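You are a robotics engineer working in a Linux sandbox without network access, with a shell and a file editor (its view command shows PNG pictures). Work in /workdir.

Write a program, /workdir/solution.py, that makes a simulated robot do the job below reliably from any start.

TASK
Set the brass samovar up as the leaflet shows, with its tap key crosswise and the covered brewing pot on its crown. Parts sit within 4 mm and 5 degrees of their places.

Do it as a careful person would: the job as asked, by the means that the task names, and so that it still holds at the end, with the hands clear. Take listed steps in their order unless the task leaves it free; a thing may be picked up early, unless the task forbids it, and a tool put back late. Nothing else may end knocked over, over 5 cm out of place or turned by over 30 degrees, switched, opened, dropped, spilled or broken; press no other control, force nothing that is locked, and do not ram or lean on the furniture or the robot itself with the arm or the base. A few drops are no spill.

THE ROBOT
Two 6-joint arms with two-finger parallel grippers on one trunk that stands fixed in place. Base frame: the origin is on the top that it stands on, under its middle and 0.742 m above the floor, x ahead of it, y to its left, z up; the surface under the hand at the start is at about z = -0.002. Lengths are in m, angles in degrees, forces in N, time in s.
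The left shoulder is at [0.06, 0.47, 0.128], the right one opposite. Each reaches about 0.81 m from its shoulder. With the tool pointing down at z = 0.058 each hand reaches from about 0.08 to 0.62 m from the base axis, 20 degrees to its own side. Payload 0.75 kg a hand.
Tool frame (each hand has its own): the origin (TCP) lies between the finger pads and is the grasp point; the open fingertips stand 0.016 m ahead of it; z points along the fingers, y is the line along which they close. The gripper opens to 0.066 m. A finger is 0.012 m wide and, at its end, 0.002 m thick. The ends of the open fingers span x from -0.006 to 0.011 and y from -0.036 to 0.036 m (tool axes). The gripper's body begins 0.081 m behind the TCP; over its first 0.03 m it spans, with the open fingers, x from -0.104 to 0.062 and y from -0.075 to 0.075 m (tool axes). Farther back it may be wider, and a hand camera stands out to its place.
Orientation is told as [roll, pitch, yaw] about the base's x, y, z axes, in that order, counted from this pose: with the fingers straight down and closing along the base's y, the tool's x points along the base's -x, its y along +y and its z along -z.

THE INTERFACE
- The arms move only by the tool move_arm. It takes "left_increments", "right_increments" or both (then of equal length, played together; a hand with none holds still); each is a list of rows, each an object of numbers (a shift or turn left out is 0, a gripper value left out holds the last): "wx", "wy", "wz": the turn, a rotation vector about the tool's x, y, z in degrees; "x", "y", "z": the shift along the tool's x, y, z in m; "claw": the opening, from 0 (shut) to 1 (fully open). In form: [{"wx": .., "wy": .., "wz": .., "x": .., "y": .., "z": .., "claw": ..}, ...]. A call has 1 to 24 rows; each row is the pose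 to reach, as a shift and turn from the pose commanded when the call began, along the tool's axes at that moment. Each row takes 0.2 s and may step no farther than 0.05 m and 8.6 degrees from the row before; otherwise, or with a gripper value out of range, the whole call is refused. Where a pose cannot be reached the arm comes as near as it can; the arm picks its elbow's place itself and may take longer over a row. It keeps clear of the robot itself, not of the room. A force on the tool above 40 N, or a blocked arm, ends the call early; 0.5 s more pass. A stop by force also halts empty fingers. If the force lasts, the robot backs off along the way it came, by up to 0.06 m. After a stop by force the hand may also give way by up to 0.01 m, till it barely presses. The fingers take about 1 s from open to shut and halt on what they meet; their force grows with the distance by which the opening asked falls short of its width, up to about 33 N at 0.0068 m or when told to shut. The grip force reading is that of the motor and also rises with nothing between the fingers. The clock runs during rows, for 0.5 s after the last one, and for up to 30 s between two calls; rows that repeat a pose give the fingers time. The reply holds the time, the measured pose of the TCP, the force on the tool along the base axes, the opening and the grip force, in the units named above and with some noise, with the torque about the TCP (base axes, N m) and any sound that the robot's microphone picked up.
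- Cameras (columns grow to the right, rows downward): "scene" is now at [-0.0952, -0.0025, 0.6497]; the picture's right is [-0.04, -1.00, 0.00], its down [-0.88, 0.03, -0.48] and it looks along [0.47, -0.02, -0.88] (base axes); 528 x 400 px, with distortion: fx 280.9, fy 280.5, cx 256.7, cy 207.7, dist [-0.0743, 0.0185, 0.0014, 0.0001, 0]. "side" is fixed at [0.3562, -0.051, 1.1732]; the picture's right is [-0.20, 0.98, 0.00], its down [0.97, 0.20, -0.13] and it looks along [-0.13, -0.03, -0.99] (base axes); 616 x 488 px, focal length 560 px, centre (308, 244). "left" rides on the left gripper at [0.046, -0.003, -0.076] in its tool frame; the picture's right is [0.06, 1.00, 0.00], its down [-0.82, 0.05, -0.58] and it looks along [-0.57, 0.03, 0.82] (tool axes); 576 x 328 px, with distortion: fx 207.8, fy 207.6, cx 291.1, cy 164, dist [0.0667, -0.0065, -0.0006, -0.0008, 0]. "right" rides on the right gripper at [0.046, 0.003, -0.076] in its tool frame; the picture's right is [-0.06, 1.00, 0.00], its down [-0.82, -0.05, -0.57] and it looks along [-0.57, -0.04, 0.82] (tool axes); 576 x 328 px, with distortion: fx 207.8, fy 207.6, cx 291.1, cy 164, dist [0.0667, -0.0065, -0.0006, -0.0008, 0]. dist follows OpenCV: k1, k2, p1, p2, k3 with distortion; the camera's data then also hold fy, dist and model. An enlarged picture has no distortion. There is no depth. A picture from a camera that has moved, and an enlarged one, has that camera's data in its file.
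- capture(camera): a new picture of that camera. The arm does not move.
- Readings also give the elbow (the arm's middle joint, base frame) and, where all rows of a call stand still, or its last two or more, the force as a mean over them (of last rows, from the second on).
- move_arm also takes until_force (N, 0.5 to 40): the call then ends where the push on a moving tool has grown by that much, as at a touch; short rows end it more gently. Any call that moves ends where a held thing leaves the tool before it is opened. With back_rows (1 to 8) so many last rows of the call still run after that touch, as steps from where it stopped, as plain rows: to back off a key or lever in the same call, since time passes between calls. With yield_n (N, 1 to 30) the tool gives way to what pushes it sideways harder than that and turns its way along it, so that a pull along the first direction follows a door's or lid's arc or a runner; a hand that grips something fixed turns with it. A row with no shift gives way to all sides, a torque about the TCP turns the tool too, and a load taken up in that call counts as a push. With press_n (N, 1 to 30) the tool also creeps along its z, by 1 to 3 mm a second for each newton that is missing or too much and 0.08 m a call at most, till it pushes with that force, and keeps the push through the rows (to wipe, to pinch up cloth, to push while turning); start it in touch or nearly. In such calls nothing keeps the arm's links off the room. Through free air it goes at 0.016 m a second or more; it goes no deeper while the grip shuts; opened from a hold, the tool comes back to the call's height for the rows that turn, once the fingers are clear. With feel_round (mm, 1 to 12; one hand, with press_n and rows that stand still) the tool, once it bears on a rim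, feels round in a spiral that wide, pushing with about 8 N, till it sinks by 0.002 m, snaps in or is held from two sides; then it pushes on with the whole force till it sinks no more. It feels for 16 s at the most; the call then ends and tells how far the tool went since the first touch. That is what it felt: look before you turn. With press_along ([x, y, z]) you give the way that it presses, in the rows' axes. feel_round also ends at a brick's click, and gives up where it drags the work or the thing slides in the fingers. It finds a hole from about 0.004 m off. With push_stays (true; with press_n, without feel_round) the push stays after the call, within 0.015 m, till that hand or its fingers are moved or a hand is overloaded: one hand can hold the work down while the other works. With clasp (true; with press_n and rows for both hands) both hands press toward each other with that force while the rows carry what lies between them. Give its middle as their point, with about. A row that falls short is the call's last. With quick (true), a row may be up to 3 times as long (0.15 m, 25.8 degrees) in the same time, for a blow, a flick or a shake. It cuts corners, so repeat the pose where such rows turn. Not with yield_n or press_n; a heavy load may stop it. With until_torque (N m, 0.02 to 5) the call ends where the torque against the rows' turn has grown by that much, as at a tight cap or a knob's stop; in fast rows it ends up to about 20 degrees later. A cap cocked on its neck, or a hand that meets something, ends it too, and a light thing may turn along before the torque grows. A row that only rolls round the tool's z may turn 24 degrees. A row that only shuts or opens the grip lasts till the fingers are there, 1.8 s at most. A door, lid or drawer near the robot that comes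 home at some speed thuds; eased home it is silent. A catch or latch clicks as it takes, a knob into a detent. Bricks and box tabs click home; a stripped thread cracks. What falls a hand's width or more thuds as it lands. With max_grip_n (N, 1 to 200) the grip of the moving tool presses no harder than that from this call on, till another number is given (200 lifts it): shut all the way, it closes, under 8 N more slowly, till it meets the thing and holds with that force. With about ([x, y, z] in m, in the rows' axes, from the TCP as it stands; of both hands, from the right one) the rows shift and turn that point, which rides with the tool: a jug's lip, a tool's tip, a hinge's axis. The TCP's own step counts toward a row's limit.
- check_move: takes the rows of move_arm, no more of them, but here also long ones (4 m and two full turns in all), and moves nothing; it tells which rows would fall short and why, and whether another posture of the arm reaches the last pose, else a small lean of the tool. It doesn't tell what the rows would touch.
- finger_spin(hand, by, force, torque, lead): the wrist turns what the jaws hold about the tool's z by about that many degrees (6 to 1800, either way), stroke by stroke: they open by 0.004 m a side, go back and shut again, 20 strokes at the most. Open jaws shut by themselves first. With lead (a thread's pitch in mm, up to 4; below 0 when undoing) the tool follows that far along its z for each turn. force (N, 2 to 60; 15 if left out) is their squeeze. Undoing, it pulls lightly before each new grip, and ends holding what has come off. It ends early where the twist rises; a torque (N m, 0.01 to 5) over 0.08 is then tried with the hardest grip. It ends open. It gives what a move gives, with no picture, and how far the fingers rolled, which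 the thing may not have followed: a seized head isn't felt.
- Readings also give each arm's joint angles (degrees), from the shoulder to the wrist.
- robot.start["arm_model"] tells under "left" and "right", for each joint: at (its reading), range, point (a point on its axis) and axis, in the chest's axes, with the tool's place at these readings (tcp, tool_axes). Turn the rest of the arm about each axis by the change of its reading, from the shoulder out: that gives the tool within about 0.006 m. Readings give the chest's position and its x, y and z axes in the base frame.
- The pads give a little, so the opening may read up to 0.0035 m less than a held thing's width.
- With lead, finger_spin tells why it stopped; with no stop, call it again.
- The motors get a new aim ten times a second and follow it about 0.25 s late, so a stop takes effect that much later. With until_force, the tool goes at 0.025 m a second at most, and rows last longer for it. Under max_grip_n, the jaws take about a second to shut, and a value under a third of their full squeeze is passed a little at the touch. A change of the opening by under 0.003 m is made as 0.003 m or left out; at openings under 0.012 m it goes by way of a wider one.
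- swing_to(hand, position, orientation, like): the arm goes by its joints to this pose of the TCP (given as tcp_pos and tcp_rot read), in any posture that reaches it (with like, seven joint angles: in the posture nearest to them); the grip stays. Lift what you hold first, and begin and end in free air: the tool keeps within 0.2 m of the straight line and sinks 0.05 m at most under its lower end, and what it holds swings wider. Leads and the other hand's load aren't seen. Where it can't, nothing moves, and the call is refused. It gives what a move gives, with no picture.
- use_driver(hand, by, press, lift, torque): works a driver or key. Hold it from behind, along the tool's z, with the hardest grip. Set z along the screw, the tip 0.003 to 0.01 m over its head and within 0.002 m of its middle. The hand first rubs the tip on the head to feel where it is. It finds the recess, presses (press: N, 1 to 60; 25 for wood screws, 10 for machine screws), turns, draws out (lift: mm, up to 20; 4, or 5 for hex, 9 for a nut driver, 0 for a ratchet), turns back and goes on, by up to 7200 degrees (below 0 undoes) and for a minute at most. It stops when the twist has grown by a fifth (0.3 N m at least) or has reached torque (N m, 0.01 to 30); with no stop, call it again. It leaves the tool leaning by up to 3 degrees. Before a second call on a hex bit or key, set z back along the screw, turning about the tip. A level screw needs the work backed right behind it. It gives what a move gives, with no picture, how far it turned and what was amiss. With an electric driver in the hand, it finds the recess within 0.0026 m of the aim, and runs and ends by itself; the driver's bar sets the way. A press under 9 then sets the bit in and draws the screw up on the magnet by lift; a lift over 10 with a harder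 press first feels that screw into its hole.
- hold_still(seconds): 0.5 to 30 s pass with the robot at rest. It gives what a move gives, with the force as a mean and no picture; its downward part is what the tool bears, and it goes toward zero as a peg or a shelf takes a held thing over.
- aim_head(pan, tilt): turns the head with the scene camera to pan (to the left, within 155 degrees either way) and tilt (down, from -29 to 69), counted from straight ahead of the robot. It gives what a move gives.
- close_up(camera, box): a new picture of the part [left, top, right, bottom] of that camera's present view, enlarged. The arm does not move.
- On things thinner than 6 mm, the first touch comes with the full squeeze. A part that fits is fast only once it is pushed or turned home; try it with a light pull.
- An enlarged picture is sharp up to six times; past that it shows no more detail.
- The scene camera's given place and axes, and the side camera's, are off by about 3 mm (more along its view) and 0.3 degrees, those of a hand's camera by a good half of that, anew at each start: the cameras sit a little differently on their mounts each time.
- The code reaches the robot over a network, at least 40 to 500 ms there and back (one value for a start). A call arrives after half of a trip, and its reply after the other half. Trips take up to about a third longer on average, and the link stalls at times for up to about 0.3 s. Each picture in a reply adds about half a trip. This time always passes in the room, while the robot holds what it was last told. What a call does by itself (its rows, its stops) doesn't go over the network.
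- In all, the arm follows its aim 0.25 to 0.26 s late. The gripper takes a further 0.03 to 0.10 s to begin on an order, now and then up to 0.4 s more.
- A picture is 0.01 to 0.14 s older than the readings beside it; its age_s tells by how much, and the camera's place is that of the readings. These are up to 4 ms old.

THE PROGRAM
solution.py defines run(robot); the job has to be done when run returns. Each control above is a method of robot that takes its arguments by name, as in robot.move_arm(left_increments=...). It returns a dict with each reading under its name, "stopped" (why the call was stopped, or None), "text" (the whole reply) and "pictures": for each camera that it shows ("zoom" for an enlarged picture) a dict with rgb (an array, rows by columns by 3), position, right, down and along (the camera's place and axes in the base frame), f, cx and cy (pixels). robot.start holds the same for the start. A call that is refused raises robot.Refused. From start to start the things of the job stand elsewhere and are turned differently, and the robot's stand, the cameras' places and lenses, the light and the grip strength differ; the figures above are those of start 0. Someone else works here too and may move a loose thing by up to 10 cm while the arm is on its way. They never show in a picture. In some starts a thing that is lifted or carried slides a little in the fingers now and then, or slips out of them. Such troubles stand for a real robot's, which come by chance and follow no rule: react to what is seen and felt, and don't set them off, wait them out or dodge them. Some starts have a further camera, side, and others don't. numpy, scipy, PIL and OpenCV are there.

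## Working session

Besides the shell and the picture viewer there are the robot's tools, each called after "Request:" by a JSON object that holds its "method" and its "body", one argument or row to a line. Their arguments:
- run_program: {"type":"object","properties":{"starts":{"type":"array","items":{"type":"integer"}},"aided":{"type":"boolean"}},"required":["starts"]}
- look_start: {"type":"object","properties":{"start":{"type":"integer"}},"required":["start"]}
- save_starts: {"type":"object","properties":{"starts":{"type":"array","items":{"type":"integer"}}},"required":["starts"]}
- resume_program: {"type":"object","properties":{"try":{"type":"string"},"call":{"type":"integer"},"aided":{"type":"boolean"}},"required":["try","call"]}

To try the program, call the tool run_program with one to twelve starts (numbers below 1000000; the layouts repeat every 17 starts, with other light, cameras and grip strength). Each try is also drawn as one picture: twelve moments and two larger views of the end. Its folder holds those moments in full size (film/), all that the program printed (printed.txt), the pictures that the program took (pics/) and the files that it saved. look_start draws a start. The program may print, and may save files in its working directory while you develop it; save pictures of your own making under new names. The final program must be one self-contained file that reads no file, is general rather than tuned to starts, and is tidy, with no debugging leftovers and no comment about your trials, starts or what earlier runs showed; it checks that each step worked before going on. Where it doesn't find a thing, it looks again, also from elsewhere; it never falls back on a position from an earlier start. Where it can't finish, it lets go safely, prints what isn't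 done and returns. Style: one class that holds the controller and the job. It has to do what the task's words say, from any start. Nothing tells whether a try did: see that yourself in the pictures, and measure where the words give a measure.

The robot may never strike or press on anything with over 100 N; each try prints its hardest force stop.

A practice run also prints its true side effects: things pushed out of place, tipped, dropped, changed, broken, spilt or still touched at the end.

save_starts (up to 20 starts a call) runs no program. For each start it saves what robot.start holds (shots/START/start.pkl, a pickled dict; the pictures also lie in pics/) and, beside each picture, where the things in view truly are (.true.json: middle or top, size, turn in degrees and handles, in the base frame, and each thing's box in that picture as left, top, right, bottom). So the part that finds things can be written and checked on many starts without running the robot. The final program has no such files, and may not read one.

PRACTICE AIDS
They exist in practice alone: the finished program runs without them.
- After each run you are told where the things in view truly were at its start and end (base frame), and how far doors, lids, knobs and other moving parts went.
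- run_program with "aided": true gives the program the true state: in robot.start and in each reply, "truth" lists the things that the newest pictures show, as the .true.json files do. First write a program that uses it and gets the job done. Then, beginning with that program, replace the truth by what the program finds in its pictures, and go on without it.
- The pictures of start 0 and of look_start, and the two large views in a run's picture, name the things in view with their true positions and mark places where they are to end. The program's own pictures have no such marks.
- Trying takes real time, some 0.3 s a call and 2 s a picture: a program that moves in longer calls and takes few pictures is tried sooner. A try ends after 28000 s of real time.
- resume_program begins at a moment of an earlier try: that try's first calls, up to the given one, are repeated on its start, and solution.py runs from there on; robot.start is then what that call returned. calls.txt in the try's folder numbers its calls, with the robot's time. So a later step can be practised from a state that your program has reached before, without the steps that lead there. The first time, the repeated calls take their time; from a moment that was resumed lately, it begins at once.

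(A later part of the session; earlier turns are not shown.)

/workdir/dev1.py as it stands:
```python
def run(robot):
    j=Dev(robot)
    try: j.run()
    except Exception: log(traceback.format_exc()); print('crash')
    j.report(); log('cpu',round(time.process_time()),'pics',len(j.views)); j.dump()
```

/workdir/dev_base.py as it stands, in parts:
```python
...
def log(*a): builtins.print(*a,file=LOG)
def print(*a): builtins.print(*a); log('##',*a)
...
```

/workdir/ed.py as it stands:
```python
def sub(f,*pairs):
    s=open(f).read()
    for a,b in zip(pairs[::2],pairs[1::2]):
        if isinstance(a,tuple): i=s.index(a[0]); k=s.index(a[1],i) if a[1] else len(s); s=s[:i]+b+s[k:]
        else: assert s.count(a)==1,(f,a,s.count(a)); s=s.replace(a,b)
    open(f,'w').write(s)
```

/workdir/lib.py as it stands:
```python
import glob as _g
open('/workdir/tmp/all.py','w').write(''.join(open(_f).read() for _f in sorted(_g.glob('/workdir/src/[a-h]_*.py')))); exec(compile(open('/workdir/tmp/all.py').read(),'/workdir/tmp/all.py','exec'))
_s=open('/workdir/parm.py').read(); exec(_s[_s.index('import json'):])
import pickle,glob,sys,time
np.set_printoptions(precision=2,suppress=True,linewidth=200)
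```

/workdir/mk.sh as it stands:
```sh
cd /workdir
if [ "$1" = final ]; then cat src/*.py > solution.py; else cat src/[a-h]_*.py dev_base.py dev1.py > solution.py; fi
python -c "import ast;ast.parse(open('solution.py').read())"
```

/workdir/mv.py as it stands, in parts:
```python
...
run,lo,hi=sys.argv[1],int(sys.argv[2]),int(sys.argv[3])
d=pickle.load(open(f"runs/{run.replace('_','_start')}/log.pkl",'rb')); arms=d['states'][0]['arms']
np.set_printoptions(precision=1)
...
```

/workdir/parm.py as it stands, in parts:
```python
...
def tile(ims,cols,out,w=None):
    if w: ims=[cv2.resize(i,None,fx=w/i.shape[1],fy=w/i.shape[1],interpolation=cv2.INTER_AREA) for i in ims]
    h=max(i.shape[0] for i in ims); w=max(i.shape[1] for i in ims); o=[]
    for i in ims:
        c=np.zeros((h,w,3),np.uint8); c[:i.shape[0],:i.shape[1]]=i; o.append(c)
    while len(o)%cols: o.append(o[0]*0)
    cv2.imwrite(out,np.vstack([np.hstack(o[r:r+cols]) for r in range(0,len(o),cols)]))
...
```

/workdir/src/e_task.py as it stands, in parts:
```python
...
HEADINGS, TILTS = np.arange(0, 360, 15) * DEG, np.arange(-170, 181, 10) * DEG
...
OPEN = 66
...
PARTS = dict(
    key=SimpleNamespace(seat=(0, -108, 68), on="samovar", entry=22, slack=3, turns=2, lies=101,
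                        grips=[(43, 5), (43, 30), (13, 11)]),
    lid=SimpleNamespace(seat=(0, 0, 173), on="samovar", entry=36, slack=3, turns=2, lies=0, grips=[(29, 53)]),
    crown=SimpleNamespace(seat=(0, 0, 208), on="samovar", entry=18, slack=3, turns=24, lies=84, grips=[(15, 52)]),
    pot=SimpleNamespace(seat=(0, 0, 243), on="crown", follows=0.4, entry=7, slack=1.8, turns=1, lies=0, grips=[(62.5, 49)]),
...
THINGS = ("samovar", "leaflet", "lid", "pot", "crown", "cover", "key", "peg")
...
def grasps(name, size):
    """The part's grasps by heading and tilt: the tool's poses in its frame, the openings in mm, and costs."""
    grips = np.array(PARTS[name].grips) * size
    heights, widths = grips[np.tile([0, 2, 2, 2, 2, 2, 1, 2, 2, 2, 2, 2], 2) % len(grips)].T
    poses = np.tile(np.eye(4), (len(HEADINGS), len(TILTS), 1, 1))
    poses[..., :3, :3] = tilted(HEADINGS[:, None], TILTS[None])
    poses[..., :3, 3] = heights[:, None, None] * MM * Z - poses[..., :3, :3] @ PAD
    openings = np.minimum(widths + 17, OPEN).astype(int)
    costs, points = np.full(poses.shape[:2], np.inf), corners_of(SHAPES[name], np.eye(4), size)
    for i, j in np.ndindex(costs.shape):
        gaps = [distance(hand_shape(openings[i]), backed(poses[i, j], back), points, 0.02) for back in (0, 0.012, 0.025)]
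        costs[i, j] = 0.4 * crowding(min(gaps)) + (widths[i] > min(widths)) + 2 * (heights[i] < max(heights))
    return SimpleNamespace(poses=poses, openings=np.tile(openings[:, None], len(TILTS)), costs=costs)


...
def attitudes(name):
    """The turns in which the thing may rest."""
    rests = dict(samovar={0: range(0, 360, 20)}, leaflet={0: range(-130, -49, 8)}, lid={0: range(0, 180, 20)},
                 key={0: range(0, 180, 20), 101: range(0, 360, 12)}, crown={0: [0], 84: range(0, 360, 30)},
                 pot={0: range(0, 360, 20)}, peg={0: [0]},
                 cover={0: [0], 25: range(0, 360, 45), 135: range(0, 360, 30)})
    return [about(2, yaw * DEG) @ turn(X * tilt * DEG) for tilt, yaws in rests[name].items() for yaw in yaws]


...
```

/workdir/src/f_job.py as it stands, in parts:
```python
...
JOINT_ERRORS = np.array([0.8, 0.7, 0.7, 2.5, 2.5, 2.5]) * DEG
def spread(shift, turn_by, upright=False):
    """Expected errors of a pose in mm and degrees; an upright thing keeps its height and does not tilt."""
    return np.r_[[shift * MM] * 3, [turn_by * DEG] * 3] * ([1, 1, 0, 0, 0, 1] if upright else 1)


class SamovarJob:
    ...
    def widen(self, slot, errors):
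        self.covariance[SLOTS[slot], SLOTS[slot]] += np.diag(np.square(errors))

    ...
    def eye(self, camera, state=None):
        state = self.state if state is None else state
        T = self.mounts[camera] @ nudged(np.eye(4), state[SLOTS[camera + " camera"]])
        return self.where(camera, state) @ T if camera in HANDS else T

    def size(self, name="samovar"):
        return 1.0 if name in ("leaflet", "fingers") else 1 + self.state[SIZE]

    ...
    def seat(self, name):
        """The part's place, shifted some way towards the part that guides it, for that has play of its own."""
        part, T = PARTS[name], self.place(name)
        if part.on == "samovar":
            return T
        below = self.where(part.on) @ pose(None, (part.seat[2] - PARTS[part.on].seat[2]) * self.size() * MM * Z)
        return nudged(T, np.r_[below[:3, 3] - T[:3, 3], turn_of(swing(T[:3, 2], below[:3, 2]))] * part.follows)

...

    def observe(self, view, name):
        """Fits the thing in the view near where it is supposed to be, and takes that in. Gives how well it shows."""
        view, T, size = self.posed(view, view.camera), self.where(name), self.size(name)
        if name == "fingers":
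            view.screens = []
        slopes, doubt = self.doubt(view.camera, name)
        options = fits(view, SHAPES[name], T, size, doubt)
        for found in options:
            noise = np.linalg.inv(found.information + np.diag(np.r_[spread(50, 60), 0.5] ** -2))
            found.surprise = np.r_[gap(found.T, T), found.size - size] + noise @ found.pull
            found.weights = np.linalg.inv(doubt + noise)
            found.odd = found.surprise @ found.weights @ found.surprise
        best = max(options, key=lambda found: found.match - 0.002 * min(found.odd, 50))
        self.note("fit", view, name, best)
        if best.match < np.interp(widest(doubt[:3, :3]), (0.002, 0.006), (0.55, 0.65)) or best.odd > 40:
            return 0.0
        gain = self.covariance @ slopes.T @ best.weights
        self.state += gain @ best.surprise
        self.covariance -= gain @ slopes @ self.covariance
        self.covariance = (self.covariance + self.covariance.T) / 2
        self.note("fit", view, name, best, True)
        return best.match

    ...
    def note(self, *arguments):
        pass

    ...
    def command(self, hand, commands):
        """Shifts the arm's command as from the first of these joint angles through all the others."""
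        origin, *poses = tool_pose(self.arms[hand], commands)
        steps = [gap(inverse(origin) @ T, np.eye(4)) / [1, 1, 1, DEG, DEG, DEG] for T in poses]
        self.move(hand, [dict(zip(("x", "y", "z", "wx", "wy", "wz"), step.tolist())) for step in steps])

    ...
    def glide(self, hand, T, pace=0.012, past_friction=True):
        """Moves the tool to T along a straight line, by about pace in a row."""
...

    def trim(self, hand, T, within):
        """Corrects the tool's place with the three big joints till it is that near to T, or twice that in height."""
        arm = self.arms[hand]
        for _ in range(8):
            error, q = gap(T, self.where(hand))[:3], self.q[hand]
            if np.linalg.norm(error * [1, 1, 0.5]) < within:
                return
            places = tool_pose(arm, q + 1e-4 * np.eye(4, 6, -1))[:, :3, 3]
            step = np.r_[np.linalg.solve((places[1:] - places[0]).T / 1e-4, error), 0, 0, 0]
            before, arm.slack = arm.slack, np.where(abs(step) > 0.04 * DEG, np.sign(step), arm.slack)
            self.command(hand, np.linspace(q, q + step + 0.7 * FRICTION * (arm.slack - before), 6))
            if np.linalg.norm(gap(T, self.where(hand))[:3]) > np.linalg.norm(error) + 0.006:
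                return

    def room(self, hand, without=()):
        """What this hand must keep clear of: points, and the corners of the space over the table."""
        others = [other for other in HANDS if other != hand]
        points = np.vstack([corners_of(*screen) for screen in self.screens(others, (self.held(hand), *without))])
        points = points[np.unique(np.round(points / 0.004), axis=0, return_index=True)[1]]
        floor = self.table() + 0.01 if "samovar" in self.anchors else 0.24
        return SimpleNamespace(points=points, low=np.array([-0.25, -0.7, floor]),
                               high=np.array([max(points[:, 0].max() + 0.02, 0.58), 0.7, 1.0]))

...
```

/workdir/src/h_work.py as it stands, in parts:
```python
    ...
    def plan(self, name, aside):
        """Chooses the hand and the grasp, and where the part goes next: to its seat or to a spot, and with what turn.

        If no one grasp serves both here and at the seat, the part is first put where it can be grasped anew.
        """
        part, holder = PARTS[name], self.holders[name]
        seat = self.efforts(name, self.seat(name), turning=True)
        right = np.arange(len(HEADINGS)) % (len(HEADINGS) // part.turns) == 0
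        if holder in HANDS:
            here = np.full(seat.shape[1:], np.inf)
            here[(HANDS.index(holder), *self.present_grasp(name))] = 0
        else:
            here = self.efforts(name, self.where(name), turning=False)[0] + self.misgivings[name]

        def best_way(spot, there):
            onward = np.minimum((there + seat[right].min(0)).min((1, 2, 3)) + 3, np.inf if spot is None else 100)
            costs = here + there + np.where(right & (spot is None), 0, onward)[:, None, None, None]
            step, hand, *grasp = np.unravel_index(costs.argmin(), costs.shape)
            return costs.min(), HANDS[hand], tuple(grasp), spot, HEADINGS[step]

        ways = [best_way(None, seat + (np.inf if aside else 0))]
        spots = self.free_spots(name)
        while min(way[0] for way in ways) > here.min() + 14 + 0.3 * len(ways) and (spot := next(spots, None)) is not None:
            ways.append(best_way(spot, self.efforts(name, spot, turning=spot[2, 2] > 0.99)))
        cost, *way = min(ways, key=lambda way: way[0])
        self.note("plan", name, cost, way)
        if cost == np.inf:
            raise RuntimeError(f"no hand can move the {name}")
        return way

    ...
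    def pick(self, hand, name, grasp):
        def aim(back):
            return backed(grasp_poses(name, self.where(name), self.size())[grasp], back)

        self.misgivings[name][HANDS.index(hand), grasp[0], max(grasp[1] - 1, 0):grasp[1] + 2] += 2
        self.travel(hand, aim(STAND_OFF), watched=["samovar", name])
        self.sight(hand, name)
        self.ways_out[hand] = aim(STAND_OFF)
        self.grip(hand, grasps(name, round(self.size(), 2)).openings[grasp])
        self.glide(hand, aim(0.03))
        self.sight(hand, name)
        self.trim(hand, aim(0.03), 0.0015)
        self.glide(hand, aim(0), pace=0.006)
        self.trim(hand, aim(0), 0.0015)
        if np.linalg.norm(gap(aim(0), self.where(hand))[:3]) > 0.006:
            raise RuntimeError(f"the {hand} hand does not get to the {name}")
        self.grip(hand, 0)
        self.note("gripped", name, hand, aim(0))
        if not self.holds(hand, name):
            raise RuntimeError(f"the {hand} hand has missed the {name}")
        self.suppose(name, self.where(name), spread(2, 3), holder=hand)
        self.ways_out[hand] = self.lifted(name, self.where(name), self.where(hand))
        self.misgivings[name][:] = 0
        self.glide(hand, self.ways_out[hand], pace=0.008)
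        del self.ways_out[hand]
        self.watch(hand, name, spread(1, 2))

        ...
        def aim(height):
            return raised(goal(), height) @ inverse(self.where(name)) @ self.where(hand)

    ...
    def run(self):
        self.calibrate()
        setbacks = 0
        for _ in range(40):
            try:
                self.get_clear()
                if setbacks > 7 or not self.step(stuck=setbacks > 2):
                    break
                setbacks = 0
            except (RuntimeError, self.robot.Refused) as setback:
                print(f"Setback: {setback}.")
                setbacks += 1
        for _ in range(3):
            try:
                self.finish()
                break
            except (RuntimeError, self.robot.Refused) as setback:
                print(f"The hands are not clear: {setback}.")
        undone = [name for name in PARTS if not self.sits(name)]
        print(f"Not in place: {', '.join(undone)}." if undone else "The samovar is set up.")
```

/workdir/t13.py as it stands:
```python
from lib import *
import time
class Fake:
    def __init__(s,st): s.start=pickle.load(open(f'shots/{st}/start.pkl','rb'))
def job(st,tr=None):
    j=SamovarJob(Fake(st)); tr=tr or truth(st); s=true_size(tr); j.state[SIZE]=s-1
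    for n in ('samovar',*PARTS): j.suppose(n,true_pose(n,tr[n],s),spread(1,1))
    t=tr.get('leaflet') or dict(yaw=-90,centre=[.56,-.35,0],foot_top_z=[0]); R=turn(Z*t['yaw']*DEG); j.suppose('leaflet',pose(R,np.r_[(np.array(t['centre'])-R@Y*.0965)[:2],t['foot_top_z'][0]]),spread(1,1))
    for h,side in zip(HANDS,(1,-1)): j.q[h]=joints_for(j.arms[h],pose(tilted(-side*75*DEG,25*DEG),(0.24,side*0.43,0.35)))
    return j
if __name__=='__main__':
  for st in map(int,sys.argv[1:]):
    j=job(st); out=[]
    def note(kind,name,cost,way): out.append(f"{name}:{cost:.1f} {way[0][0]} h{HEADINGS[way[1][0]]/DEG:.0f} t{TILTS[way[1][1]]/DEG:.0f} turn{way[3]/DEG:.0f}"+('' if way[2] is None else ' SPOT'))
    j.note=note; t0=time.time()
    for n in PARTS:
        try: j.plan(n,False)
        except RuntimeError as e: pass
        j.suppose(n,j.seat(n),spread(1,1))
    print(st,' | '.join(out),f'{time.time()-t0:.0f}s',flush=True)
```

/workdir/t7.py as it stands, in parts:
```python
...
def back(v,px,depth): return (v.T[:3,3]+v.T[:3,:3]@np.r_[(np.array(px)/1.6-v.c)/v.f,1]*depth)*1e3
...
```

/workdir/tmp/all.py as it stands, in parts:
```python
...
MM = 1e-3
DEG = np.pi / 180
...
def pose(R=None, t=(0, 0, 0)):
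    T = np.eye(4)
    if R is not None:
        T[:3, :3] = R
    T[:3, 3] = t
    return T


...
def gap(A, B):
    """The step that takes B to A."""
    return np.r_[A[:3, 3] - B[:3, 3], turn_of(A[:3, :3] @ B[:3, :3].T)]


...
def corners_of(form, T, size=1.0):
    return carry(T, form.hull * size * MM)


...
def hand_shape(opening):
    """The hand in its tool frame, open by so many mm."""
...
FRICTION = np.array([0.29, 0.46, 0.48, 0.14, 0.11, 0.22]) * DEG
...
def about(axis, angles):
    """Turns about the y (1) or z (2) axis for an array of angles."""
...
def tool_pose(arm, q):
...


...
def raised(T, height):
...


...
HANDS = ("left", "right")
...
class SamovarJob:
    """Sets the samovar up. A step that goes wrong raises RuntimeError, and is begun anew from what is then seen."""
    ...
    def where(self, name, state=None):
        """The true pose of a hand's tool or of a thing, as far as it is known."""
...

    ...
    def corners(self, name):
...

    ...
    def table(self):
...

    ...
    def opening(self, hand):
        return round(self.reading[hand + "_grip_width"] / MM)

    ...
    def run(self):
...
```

View /workdir/tmp/show.png

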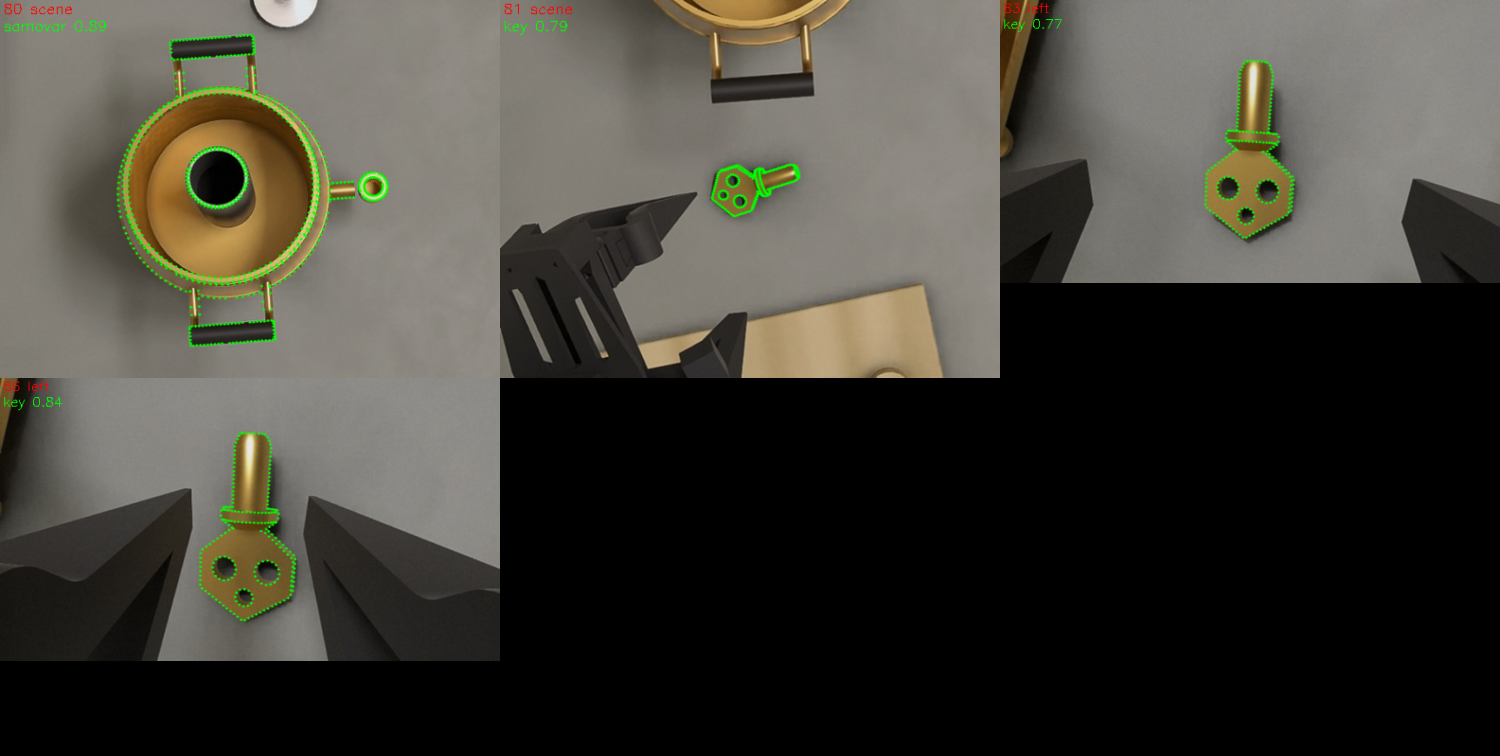

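View /workdir/runs/015_start13/film.png

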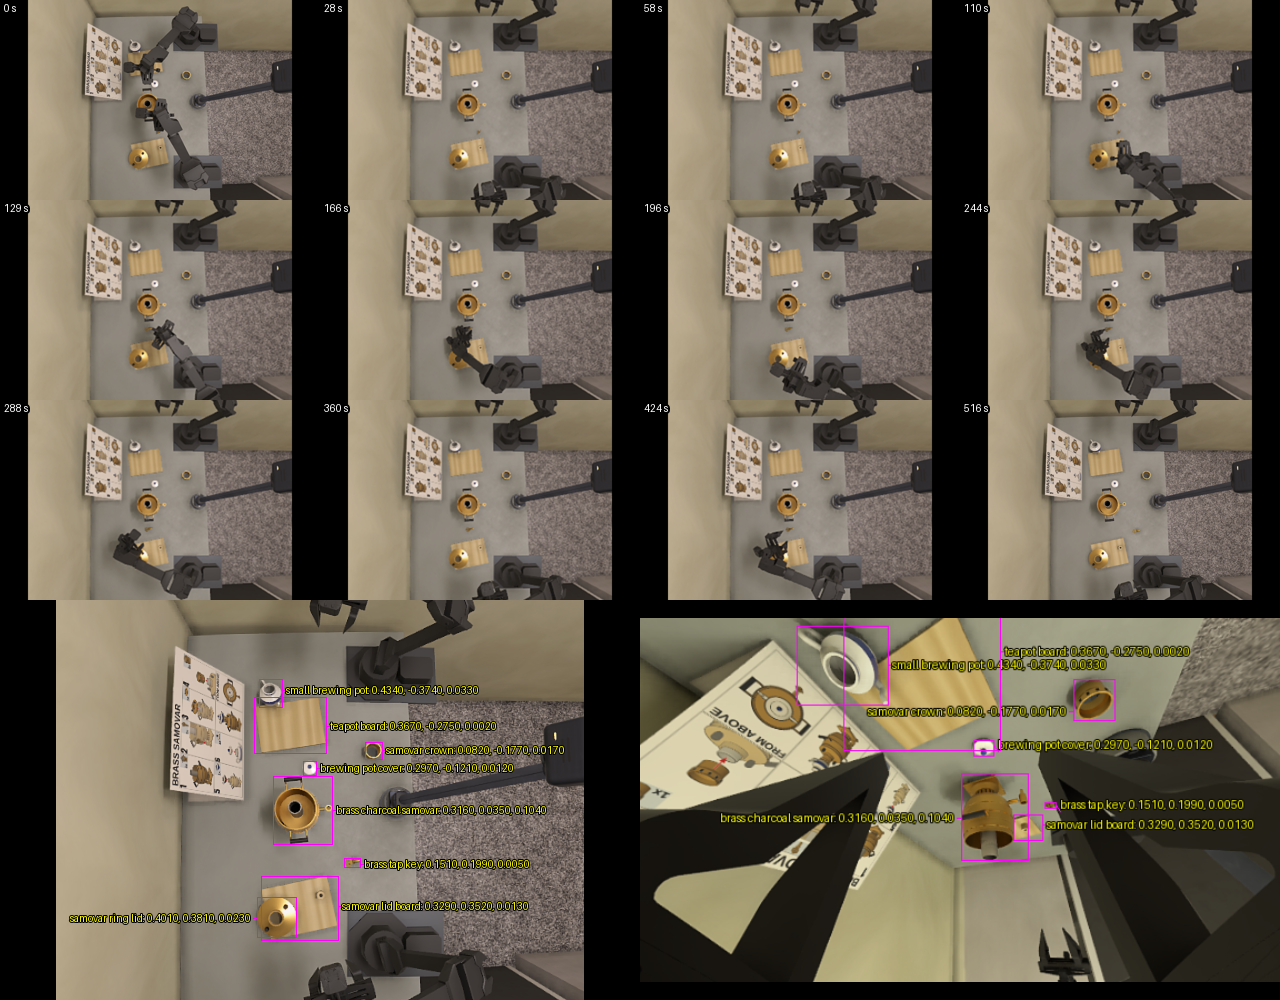

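```bash
cd /workdir && grep -H 'MISS\|TURNED\|##' runs/014_start[137]/log.txt runs/015_start[678]/log.txt | sed 's/runs.//;s/_start/_/;s/.log.txt: */ /' | cut -c1-150; grep -h '^final' runs/015_start[678]/log.txt
```

```text
014_1 MISS samovar left   [115 t=211] m=0.59 n=96 chi=8 d=[-2.3 -6.3 -0.8 -1.1 -0.3  0.2  0.1] err=[ 0.7 -8.  -0.1] yaw=-0 tilt=0/0
014_1 MISS samovar left   [120 t=215] m=0.52 n=96 chi=2 d=[-7.2  2.2  0.7  0.8  1.9  0.1 -0. ] err=[ 0.9 -8.1  0. ] yaw=-0 tilt=0/0
014_1 MISS samovar left   [124 t=218] m=0.53 n=96 chi=0 d=[ 8.1  4.5  0.3  1.2 -2.2 -0.   0.1] err=[ 0.9 -8.1  0. ] yaw=-0 tilt=0/0
014_1 ## Setback: the right arm was stopped (stopped in row 4 (right hand): the held thing left the tool; the commanded pose is now the measured one).
014_1 MISS pot     right  [389 t=570] m=0.59 n=230 chi=1 d=[-0.   0.3  0.4  0.4 -0.2 -1.   0.1] err=[ 2.  -6.8  1.2] yaw=87 tilt=0/0
014_1 MISS pot     scene  [402 t=584] m=0.57 n=327 chi=0 d=[-0.1 -0.1 -0.1 -0.   0.1 -0.   0.1] err=[ 1.9 -6.7  1.3] yaw=87 tilt=0/0
014_1 ## The samovar is set up.
014_3 MISS pot     left   [225 t=416] m=0.59 n=307 chi=0 d=[ 0.1  0.9 -0.3 -0.   0.3 -2.  -0. ] err=[-3.5  1.5  1.2] yaw=-112 tilt=1/1
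014_3 MISS pot     left   [232 t=430] m=0.57 n=300 chi=2 d=[-0.3  0.   1.  -0.1 -0.2  4.3  0. ] err=[-3.4  0.8 -2.5] yaw=-114 tilt=0/0
014_3 MISS pot     left   [237 t=436] m=0.54 n=303 chi=2 d=[-0.1  0.2 -0.8  0.   0.3  1.1 -0.1] err=[-3.1  0.8  1.2] yaw=-111 tilt=0/0
014_3 MISS pot     left   [242 t=441] m=0.56 n=307 chi=1 d=[-0.2  0.1 -0.6 -0.   0.2  0.6 -0.1] err=[-2.   0.3  0.5] yaw=-111 tilt=0/0
014_3 MISS pot     left   [246 t=446] m=0.58 n=288 chi=3 d=[-0.1 -0.6 -0.3 -0.   0.1  5.6  0.2] err=[-2.3  0.2  0.3] yaw=-110 tilt=1/0
014_3 MISS crown   left   [260 t=460] m=0.51 n=146 chi=1 d=[-0.8 -1.5 -1.1 -0.3 -0.4 -0.8  0.2] err=[-2.6  1.7  0.8] yaw=36 tilt=0/0
014_3 MISS crown   left   [315 t=550] m=0.58 n=153 chi=1 d=[ 0.1  0.1 -0.3 -0.7 -0.3 -0.  -0.1] err=[-2.6  2.   0.7] yaw=36 tilt=0/0
014_3 MISS pot     left   [398 t=684] m=0.28 n=114 chi=0 d=[ 0.   0.1 -0.1 -0.3  0.3  0.  -0.1] err=[-4.4 -0.5 -0.5] yaw=-108 tilt=0/0
014_3 MISS pot     left   [402 t=690] m=0.28 n=126 chi=1 d=[ 0.2  0.4  0.1  0.2  0.  -0.1  0.2] err=[-4.4 -0.5 -0.4] yaw=-108 tilt=0/0
014_3 MISS pot     left   [408 t=699] m=0.40 n=143 chi=5 d=[ 1.1  0.4  0.3  0.5 -1.9  2.1  0.2] err=[-3.4  0.5 -0.4] yaw=-108 tilt=0/0
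014_3 MISS pot     scene  [409 t=699] m=0.56 n=295 chi=1 d=[-0.3 -0.   0.   0.2  0.1  0.7  0.2] err=[-3.4  0.5 -0.4] yaw=-108 tilt=0/0
014_3 MISS pot     left   [412 t=707] m=0.57 n=260 chi=3 d=[ 0.8  0.8 -0.2  1.1 -0.6  0.6  0.2] err=[-4.6  0.4 -0.5] yaw=-108 tilt=0/0
014_3 MISS pot     scene  [413 t=707] m=0.54 n=316 chi=1 d=[-0.6 -0.4 -0.2 -0.5  0.6 -0.1  0.2] err=[-4.3  0.4 -0.4] yaw=-108 tilt=1/0
014_3 MISS pot     scene  [426 t=721] m=0.54 n=312 chi=1 d=[-0.3 -0.3 -0.2 -0.5  0.4  0.   0.1] err=[-4.4  0.4 -0.4] yaw=-108 tilt=1/0
014_3 ## The samovar is set up.
014_7 MISS lid     left   [111 t=243] m=0.06 n=297 chi=0 d=[ 0.2  0.1  0.   0.3  0.   0.3 -0. ] err=[-98.   -8.4   3.5] yaw=-2 tilt=8/4
014_7 MISS lid     left   [112 t=243] m=0.06 n=297 chi=0 d=[ 0.3 -0.1  0.1 -0.1 -0.1  0.2  0.1] err=[-98.   -8.4   3.5] yaw=-2 tilt=8/4
014_7 MISS lid     scene  [113 t=243] m=0.04 n=196 chi=0 d=[ 0.9 -0.1  0.4 -0.4 -1.  -0.5  0.4] err=[-98.   -8.4   3.5] yaw=-2 tilt=8/4
014_7 MISS lid     right  [114 t=243] m=0.08 n=103 chi=0 d=[-0.6  0.6  1.   0.2  1.1 -1.2  0.7] err=[-98.   -8.4   3.5] yaw=-2 tilt=8/4
014_7 MISS lid     left   [115 t=243] m=0.08 n=296 chi=0 d=[ 1.   0.8 -0.  -1.4  0.8  0.2 -0. ] err=[-98.   -8.4   3.5] yaw=-2 tilt=8/4
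014_7 MISS lid     scene  [116 t=243] m=0.03 n=200 chi=0 d=[ 0.4  0.9  0.4  0.2  0.7 -3.   0. ] err=[-98.   -8.4   3.5] yaw=-2 tilt=8/4
014_7 MISS lid     right  [117 t=243] m=0.16 n=100 chi=2 d=[-2.   1.9  2.6  1.7 -0.4  4.6 -0.2] err=[-98.   -8.4   3.5] yaw=-2 tilt=8/4
014_7 MISS lid     left   [118 t=243] m=0.14 n=270 chi=10 d=[18.9 11.3  5.6 21.5 -3.1  4.9 -0.4] err=[-98.   -8.4   3.5] yaw=-2 tilt=8/4
014_7 MISS lid     scene  [119 t=243] m=0.06 n=207 chi=1 d=[-0.2  3.  -0.2  8.4  0.8  0.4 -0.1] err=[-98.   -8.4   3.5] yaw=-2 tilt=8/4
014_7 MISS lid     right  [120 t=243] m=0.14 n=109 chi=0 d=[ 1.4 -1.1 -0.5 -2.2 -2.7 -1.7  0.4] err=[-98.   -8.4   3.5] yaw=-2 tilt=8/4
014_7 ## Setback: the lid is no longer where it was.
014_7 MISS samovar left   [154 t=310] m=0.59 n=96 chi=3 d=[-4.5 -1.1  0.2 -0.2  0.5  0.   0. ] err=[-5.   0.6  1.2] yaw=1 tilt=0/0
014_7 MISS samovar left   [159 t=316] m=0.58 n=97 chi=1 d=[ 0.5 12.6  0.4  3.5 -0.3 -0.  -0.4] err=[-5.1  0.7  1.2] yaw=1 tilt=0/0
014_7 MISS samovar left   [163 t=320] m=0.55 n=97 chi=1 d=[-1.2  3.6  0.4  1.1  0.3  0.8 -0. ] err=[-5.1  0.6  1.2] yaw=1 tilt=0/0
014_7 MISS crown   right  [295 t=523] m=0.51 n=168 chi=5 d=[-0.5  0.6  0.1  1.4  0.2 -2.7 -1. ] err=[-6.2 -0.1  0. ] yaw=-23 tilt=0/0
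014_7 MISS pot     side   [331 t=586] m=0.57 n=199 chi=1 d=[-0.   0.2  0.2  0.2  0.   0.3  0.1] err=[-5.6 -0.3 -0.1] yaw=-180 tilt=0/0
014_7 MISS pot     side   [335 t=591] m=0.52 n=196 chi=0 d=[-0.2 -0.   0.  -0.   0.4  0.   0.1] err=[-5.6 -0.3 -0.1] yaw=-180 tilt=0/0
014_7 MISS pot     side   [344 t=605] m=0.53 n=206 chi=2 d=[-0.8 -0.4  0.6 -0.5  0.9  0.1  0.1] err=[-5.3 -0.2 -0.1] yaw=179 tilt=0/0
014_7 MISS pot     right  [347 t=613] m=0.56 n=222 chi=1 d=[ 0.1 -0.3  0.7 -0.3 -0.2  0.7 -0.1] err=[-5.5 -0.3 -0.1] yaw=179 tilt=0/0
014_7 MISS crown   right  [359 t=626] m=0.54 n=183 chi=2 d=[-0.8 -0.3 -1.2 -0.5 -0.1  0.1 -0.9] err=[-6.3 -0.5 -0.1] yaw=-23 tilt=0/0
014_7 MISS pot     scene  [360 t=626] m=0.59 n=341 chi=2 d=[ 0.1 -0.1 -0.6 -0.1 -0.2 -0.6  0.3] err=[-5.6 -0.3  0.3] yaw=-180 tilt=0/0
014_7 ## The samovar is set up.
015_6 MISS crown   left   [332 t=536] m=0.58 n=167 chi=8 d=[-0.3 -0.9 -0.1 -1.2  0.1 -0.  -1.6] err=[-2.2 -5.3  0.5] yaw=59 tilt=0/0
015_6 MISS crown   left   [387 t=613] m=0.60 n=167 chi=8 d=[-0.1 -0.9  0.1 -0.9 -0.   0.  -1.6] err=[-2.4 -5.3  0.3] yaw=59 tilt=0/0
015_6 ## The samovar is set up.
015_7 TURNED [31 t=10] pot 9.0 142.4070281982422
015_7 MISS key     right  [86 t=192] m=0.46 n=60 chi=1 d=[-0.3  0.1 -0.3 -2.3  0.7  0.  -1.9] err=[-3.4  0.4  0.3] yaw=0 tilt=0/0
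015_7 MISS samovar left   [121 t=254] m=0.56 n=96 chi=2 d=[-1.7 -5.   0.2 -1.7  0.   0.1  0.2] err=[-4.9  0.8  0.9] yaw=1 tilt=0/0
015_7 MISS crown   right  [263 t=475] m=0.56 n=186 chi=2 d=[-0.8 -0.9 -2.2  0.1 -0.1  0.  -0.7] err=[-5.1  0.4 -0.2] yaw=-23 tilt=0/0
015_7 MISS cover   right  [278 t=505] m=0.03 n=134 chi=0 d=[ 0.1 -0.  -0.  -0.1  0.2  0.  -0. ] err=[ 85.1 -29.8   0.1] yaw=26 tilt=0/0
015_7 MISS cover   side   [279 t=505] m=0.10 n=196 chi=0 d=[ 0.2 -0.1 -0.  -0.  -0.2  0.   0.3] err=[ 85.1 -29.8   0.1] yaw=26 tilt=0/0
015_7 MISS cover   scene  [280 t=505] m=0.02 n=122 chi=0 d=[ 0.6 -0.4  0.1 -1.4 -1.7 -0.   0.2] err=[ 85.1 -29.8   0.1] yaw=26 tilt=0/0
015_7 MISS cover   right  [281 t=505] m=0.05 n=135 chi=0 d=[ 0.1  0.  -0.  -0.  -0.1  0.  -0.1] err=[ 85.1 -29.8   0.1] yaw=26 tilt=0/0
015_7 MISS cover   side   [282 t=505] m=0.18 n=188 chi=28 d=[ -6.7 -14.9   1.1   3.1   0.7  -2.4   0. ] err=[ 85.1 -29.8   0.1] yaw=26 tilt=0/0
015_7 MISS cover   scene  [283 t=505] m=0.03 n=113 chi=0 d=[ 0.  -1.   0.1 -0.2  0.1 -0.   0.4] err=[ 85.1 -29.8   0.1] yaw=26 tilt=0/0
015_7 MISS cover   right  [284 t=505] m=0.13 n=154 chi=17 d=[-10.   -4.    2.3  -4.4  -9.5   1.    0.5] err=[ 85.1 -29.8   0.1] yaw=26 tilt=0/0
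015_7 MISS cover   side   [285 t=505] m=0.22 n=192 chi=7 d=[-18.3  -7.1   3.2  -2.  -17.5  20.6   0.7] err=[ 85.1 -29.8   0.1] yaw=26 tilt=0/0
015_7 MISS cover   scene  [286 t=505] m=0.05 n=136 chi=0 d=[-0.2  2.  -0.2  0.6 -1.   0.  -0.2] err=[ 85.1 -29.8   0.1] yaw=26 tilt=0/0
015_7 MISS cover   right  [287 t=505] m=0.18 n=163 chi=12 d=[-22.2 -17.5   1.3   2.9 -12.4  11.    1.2] err=[ 85.1 -29.8   0.1] yaw=26 tilt=0/0
015_7 ## Setback: the cover is no longer where it was.
015_7 MISS crown   right  [300 t=531] m=0.51 n=177 chi=7 d=[-3.3  2.  -3.1  1.4  0.1 -1.1 -0.5] err=[-5.2  0.1 -0.3] yaw=-23 tilt=1/0
015_7 MISS cover   left   [344 t=610] m=0.59 n=163 chi=2 d=[-0.2  0.9  0.5 -0.6  0.4 -7.1  1.5] err=[-5.   0.6 -0.5] yaw=-15 tilt=1/1
015_7 ## The samovar is set up.
015_8 MISS samovar side   [205 t=401] m=0.45 n=100 chi=2 d=[-0.4  0.  -0.6 -0.1  0.2  0.  -0. ] err=[ 1.8 -3.   0.7] yaw=-0 tilt=0/0
015_8 MISS crown   side   [291 t=539] m=0.44 n=185 chi=0 d=[ 0.2 -0.6 -0.3 -0.   0.2  0.3 -0.3] err=[ 3.3 -3.6  0.6] yaw=-73 tilt=0/0
015_8 MISS crown   side   [352 t=636] m=0.47 n=189 chi=1 d=[ 0.  -0.3 -0.  -0.5  0.1 -2.9 -0.3] err=[ 2.9 -3.5  0.6] yaw=-73 tilt=0/0
015_8 ## The samovar is set up.
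final key 0.6mm 0.3deg [  0.1   0.6  -0.1  -0.4  -0.1 179.8]
final lid 0.6mm 0.1deg [ -0.1  -0.6   0.1   0.    0.  179.9]
final crown 0.5mm 0.2deg [-0.4 -0.1 -0.1 -0.2 -0.  75.3]
final pot 1.2mm 0.2deg [-1.2 -0.   0.3  0.2 -0.1  0. ]
final cover 2.0mm 0.1deg [ -2.   -0.2   0.3   0.1  -0.1 105.1]
final key 1.2mm 0.8deg [  -0.6    1.    -0.5   -0.8    0.6 -179.5]
final lid 0.8mm 0.2deg [ 0.3 -0.7 -0.1  0.  -0.1 -0.2]
final crown 0.8mm 0.6deg [  0.3  -0.   -0.7   0.    0.8 135.1]
final pot 0.4mm 0.5deg [-0.3 -0.3 -0.1  0.1 -0.  -0.5]
final cover 0.9mm 0.1deg [-0.8 -0.4  0.2  0.   0.1 44.9]
final key 0.8mm 0.7deg [ 0.8  0.   0.2 -0.4 -0.3 -0.5]
final lid 1.2mm 0.6deg [  -1.1    0.3   -0.1   -0.    -0.4 -179.5]
final crown 0.6mm 0.3deg [  0.5  -0.4  -0.   -0.1  -0.5 165.4]
final pot 1.0mm 0.3deg [ 0.5  0.8 -0.1 -0.2 -0.  -0.2]
final cover 1.0mm 0.1deg [ -0.4   0.9   0.    0.1  -0.1 165.1]
```

```bash
cd /workdir && cat > st.py <<'E'
from t13 import *
def load(run): return pickle.load(open(f"runs/{run.replace('_','_start')}/log.pkl",'rb'))
def at(d,call,st=0):
    s=[s for s in d['states'] if s['call']>=call][0]; j=SamovarJob(Fake(st))
    for k,v in s.items():
        if k not in('call','name','aside','widths'): setattr(j,k,deepcopy(v))
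    for h in HANDS: j.reading[h+'_grip_width']=s['widths'][h]
    return j
E
cat > t25.py <<'E'
from st import *
d=load('015_13')
for m in d['moves']:
    if m['stopped'] and m['call']>70:
        prev=[x for x in d['moves'] if x['call']<m['call'] and x['n']==5][-1]
        j=at(d,m['call']); 
        for x in [x for x in d['moves'] if m['call']-8<=x['call']<=m['call']]:
            j.q['left']=x['q']; T=j.where('left')
            print(x['call'],x['n'],'F',x['force'],'tip-low',[round((corners_of(hand_shape(o),T)[:,2].min()-j.corners('key')[:,2].min())/MM,1) for o in (27,45)],'table',round((j.table()-j.corners('key')[:,2].min())/MM,1),'up in tool',T[2,:3])
        print()
E
OMP_NUM_THREADS=1 python t25.py | head -42
```

```text
85 4 F [1.2, -0.4, 2.6] tip-low [np.float64(24.1), np.float64(20.8)] table 0.7 up in tool [ 0.48 -0.36 -0.8 ]
87 5 F [2.7, 3.9, 8.4] tip-low [np.float64(2.9), np.float64(-0.4)] table 0.7 up in tool [ 0.49 -0.37 -0.79]
88 5 F [-5.4, 9.6, 13.6] tip-low [np.float64(2.9), np.float64(-0.4)] table 0.7 up in tool [ 0.49 -0.37 -0.79]
89 5 F [-6.7, 11.7, 16.0] tip-low [np.float64(2.9), np.float64(-0.4)] table 0.7 up in tool [ 0.5  -0.37 -0.79]
90 5 F [-7.0, 17.0, 21.2] tip-low [np.float64(2.9), np.float64(-0.4)] table 0.7 up in tool [ 0.5  -0.37 -0.78]
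91 5 F [-9.5, 19.7, 24.9] tip-low [np.float64(2.9), np.float64(-0.3)] table 0.7 up in tool [ 0.5  -0.36 -0.78]
92 5 F [-10.4, 23.2, 29.0] tip-low [np.float64(3.0), np.float64(-0.2)] table 0.7 up in tool [ 0.51 -0.36 -0.78]
93 5 F [0.7, 0.1, 1.6] tip-low [np.float64(2.7), np.float64(-0.5)] table 0.7 up in tool [ 0.51 -0.36 -0.78]

118 5 F [1.9, 2.3, 7.6] tip-low [np.float64(4.0), np.float64(3.0)] table 0.8 up in tool [ 0.51 -0.12 -0.85]
119 5 F [6.0, 2.1, 14.9] tip-low [np.float64(4.0), np.float64(2.9)] table 0.8 up in tool [ 0.51 -0.12 -0.85]
120 5 F [5.5, 3.4, 16.3] tip-low [np.float64(4.0), np.float64(2.9)] table 0.8 up in tool [ 0.51 -0.12 -0.85]
121 5 F [7.4, 3.2, 20.8] tip-low [np.float64(4.0), np.float64(2.9)] table 0.8 up in tool [ 0.51 -0.12 -0.85]
122 5 F [4.3, 6.2, 23.4] tip-low [np.float64(4.0), np.float64(2.9)] table 0.8 up in tool [ 0.51 -0.12 -0.85]
123 5 F [4.1, 6.9, 28.9] tip-low [np.float64(4.0), np.float64(2.9)] table 0.8 up in tool [ 0.51 -0.12 -0.85]
124 5 F [6.8, 6.8, 30.1] tip-low [np.float64(4.0), np.float64(2.9)] table 0.8 up in tool [ 0.52 -0.12 -0.85]
125 5 F [9.1, 9.0, 33.5] tip-low [np.float64(4.0), np.float64(2.9)] table 0.8 up in tool [ 0.52 -0.12 -0.85]
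126 5 F [-0.1, -0.1, 3.9] tip-low [np.float64(3.9), np.float64(2.8)] table 0.8 up in tool [ 0.52 -0.12 -0.85]

150 5 F [1.0, 0.8, 0.2] tip-low [np.float64(23.7), np.float64(20.4)] table 0.8 up in tool [ 0.49 -0.37 -0.79]
151 5 F [2.6, 4.2, 8.3] tip-low [np.float64(2.9), np.float64(-0.4)] table 0.8 up in tool [ 0.49 -0.37 -0.79]
152 5 F [-3.1, 6.9, 10.3] tip-low [np.float64(2.9), np.float64(-0.4)] table 0.8 up in tool [ 0.49 -0.37 -0.79]
153 5 F [-4.5, 12.8, 16.0] tip-low [np.float64(2.9), np.float64(-0.4)] table 0.8 up in tool [ 0.5  -0.36 -0.79]
154 5 F [-6.5, 15.2, 20.9] tip-low [np.float64(2.9), np.float64(-0.4)] table 0.8 up in tool [ 0.5  -0.36 -0.79]
155 5 F [-8.6, 19.1, 26.8] tip-low [np.float64(2.9), np.float64(-0.3)] table 0.8 up in tool [ 0.5  -0.36 -0.79]
156 5 F [-9.6, 21.2, 28.6] tip-low [np.float64(3.0), np.float64(-0.3)] table 0.8 up in tool [ 0.5  -0.36 -0.79]
157 5 F [0.4, 0.3, 2.3] tip-low [np.float64(2.7), np.float64(-0.4)] table 0.8 up in tool [ 0.5  -0.35 -0.79]

185 5 F [-1.3, 5.5, 8.1] tip-low [np.float64(3.0), np.float64(1.9)] table 0.9 up in tool [-0.64  0.12 -0.76]
186 5 F [-2.2, 6.3, 14.8] tip-low [np.float64(3.0), np.float64(2.0)] table 0.9 up in tool [-0.65  0.12 -0.75]
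187 5 F [-1.4, 9.2, 17.8] tip-low [np.float64(3.0), np.float64(1.9)] table 0.9 up in tool [-0.66  0.12 -0.75]
188 5 F [-1.6, 10.9, 21.0] tip-low [np.float64(2.9), np.float64(1.9)] table 0.9 up in tool [-0.66  0.11 -0.74]
189 5 F [0.5, 11.2, 26.2] tip-low [np.float64(2.9), np.float64(1.9)] table 0.9 up in tool [-0.66  0.11 -0.74]
190 5 F [1.5, 13.9, 29.2] tip-low [np.float64(2.9), np.float64(1.9)] table 0.9 up in tool [-0.66  0.11 -0.74]
191 5 F [0.8, 15.4, 33.6] tip-low [np.float64(2.9), np.float64(1.9)] table 0.9 up in tool [-0.66  0.11 -0.74]
192 5 F [1.2, 14.7, 35.8] tip-low [np.float64(2.8), np.float64(1.9)] table 0.9 up in tool [-0.66  0.11 -0.74]
193 1 F [0.4, -2.4, 0.8] tip-low [np.float64(2.6), np.float64(1.7)] table 0.9 up in tool [-0.67  0.1  -0.73]

215 8 F [0.3, 0.0, 1.7] tip-low [np.float64(55.2), np.float64(49.9)] table 0.8 up in tool [ 0.34 -0.59 -0.73]
217 1 F [1.2, -0.7, 1.6] tip-low [np.float64(53.2), np.float64(47.9)] table 0.8 up in tool [ 0.34 -0.59 -0.73]
218 4 F [1.0, -0.2, 1.8] tip-low [np.float64(21.6), np.float64(16.3)] table 0.8 up in tool [ 0.32 -0.59 -0.74]
220 6 F [-5.2, 8.7, 10.8] tip-low [np.float64(3.6), np.float64(-1.7)] table 0.8 up in tool [ 0.33 -0.6  -0.73]
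```

```bash
cd /workdir && cat > t26.py <<'E'
from lib import *
arms=pickle.load(open('runs/015_start13/log.pkl','rb'))['states'][0]['arms']
for f in sorted(glob.glob('runs/*/log.pkl')):
    try: d=pickle.load(open(f,'rb'))
    except Exception as e: continue
    ms=d['moves']
    for i,m in enumerate(ms):
        if m.get('stopped') and 'left the tool' in m['stopped']:
            g=[x for x in ms[:i] if x['hand']==m['hand'] and not x['held']][-1]; a=arms[m['hand']]
            print(f.split('/')[1],m['held'],m['stopped'][11:18],'of',m['n'],'since grip',round(m['clock']-g['clock'],1),'s moved',(tool_pose(a,m['q'])-tool_pose(a,g['q']))[:3,3]/MM)
E
python t26.py
```

```text
Traceback (most recent call last):
  File "/workdir/t26.py", line 6, in <module>
    ms=d['moves']
       ~^^^^^^^^^
TypeError: tuple indices must be integers or slices, not str
```

```bash
cd /workdir && sed -i "s/    ms=d\['moves'\]/    if not isinstance(d,dict): continue\n    ms=d['moves']/" t26.py && python t26.py
```

```text
Traceback (most recent call last):
  File "/workdir/t26.py", line 7, in <module>
    ms=d['moves']
       ~^^^^^^^^^
KeyError: 'moves'
```

```bash
cd /workdir && sed -i "s/    ms=d\['moves'\]/    ms=d.get('moves',[])/" t26.py && python t26.py
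```

```text
014_start1 pot row 4 ( of 19 since grip 5.1 s moved [-61.52 -41.39  78.29]
015_start13 key row 7 ( of 18 since grip 5.2 s moved [ 18.9 -19.9 198.9]
```

```bash
cd /workdir && cat > e1.py <<'E'
from ed import sub
sub('src/e_task.py',
'''    return SimpleNamespace(poses=poses, openings=np.tile(openings[:, None], len(TILTS)), costs=costs)''',
'''    return SimpleNamespace(poses=poses, openings=np.tile(openings[:, None], len(TILTS)), costs=costs, by_stem=by_stem)''',
'2 * (heights[i] < max(heights))','2 * by_stem[i]',
'    openings = np.minimum(widths + 17, OPEN).astype(int)','    openings, by_stem = np.minimum(widths + 17, OPEN).astype(int), heights < max(heights)',
('    rests = dict(','    return [about(2, yaw'),
'''    around = range(0, 360, 30)
    rests = dict(samovar={0: range(0, 360, 20)}, leaflet={0: range(-130, -49, 8)}, lid={0: range(0, 180, 20)},
                 key={0: range(0, 180, 20), 101: range(0, 360, 12)}, crown={0: [0], 84: around, 180: [0]},
                 pot={0: range(0, 360, 20), 55: around, 90: around, 125: around, 180: [0]}, peg={0: [0]},
                 cover={0: [0], 25: range(0, 360, 45), 135: around})
''')
sub('src/f_job.py',
'''    def observe(self, view, name):
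        """Fits the thing in the view near where it is supposed to be, and takes that in. Gives how well it shows."""
''','''    def observe(self, view, name, may_have_moved=True):
        """Fits the thing in the view near where it is supposed to be, and takes that in. Gives how well it shows."""
''',
'''        if best.match < np.interp(''','''        if best.match > 0.68 and best.odd > 30 and may_have_moved and name in THINGS and name not in self.missing:
            self.widen(name, spread(6, 8, upright=name not in PARTS))
            for hand in set(HANDS) & ({view.camera} ^ {self.holders[name]}):
                self.widen(hand + " arm", JOINT_ERRORS / 3)
            return self.observe(view, name, may_have_moved=False)
        if best.match < np.interp(''',
('    def trim(','    def room('),
'''    def trim(self, hand, T, within):
        """Corrects the tool's place with the three big joints till it is that near to T, or twice that in height.

        If the tool does not follow, it has met something, and the push is taken back.
        """
        arm, lost = self.arms[hand], np.zeros(3)
        for _ in range(8):
            error, q = gap(T, self.where(hand))[:3], self.q[hand]
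            if np.linalg.norm(error * [1, 1, 0.5]) < within:
                break
            places = tool_pose(arm, q + 1e-4 * np.eye(4, 6, -1))[:, :3, 3]
            step = np.r_[np.linalg.solve((places[1:] - places[0]).T / 1e-4, error), 0, 0, 0]
            before, arm.slack = arm.slack, np.where(abs(step) > 0.04 * DEG, np.sign(step), arm.slack)
            self.command(hand, np.linspace(q, q + step + 0.7 * FRICTION * (arm.slack - before), 6))
            lost += gap(T, self.where(hand))[:3]
            self.note("     trim", error / MM, lost / MM, self.reading[hand + "_contact_force"])
            if np.linalg.norm(lost) > 0.007:
                self.note("BLOCKED")
                self.glide(hand, pose(None, -lost) @ self.where(hand), past_friction=False)
                break

''')
sub('src/h_work.py',
'''        right = np.arange''','''        seat[:, :, grasps(name, round(self.size(), 2)).by_stem] = np.inf
        right = np.arange''',
'''        self.glide(hand, aim(0), pace=0.006)
        self.trim(hand, aim(0), 0.0015)
''','''        above = 0.005 * (self.where(name)[2, 2] < 0.7)
        self.glide(hand, raised(aim(0), above), pace=0.006)
        self.trim(hand, raised(aim(0), above), 0.0015)
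        if above:
            self.glide(hand, aim(0), pace=0.002)
''',
'setbacks > 7','setbacks > 11','range(40)','range(60)')
E
python e1.py && sh mk.sh && cat > lg.sh <<'E'
grep -v '     see\|   examined\|     lower\|     trim\|^FOUND.*t=[0-9]\{1,2\}\]\|MISS.*m=0.[4-9].*chi=[0-9] \|^  down\|^  seen' runs/${1/_/_start}/log.txt | cut -c1-${2:-150}
E
```

```text
(no output)
```

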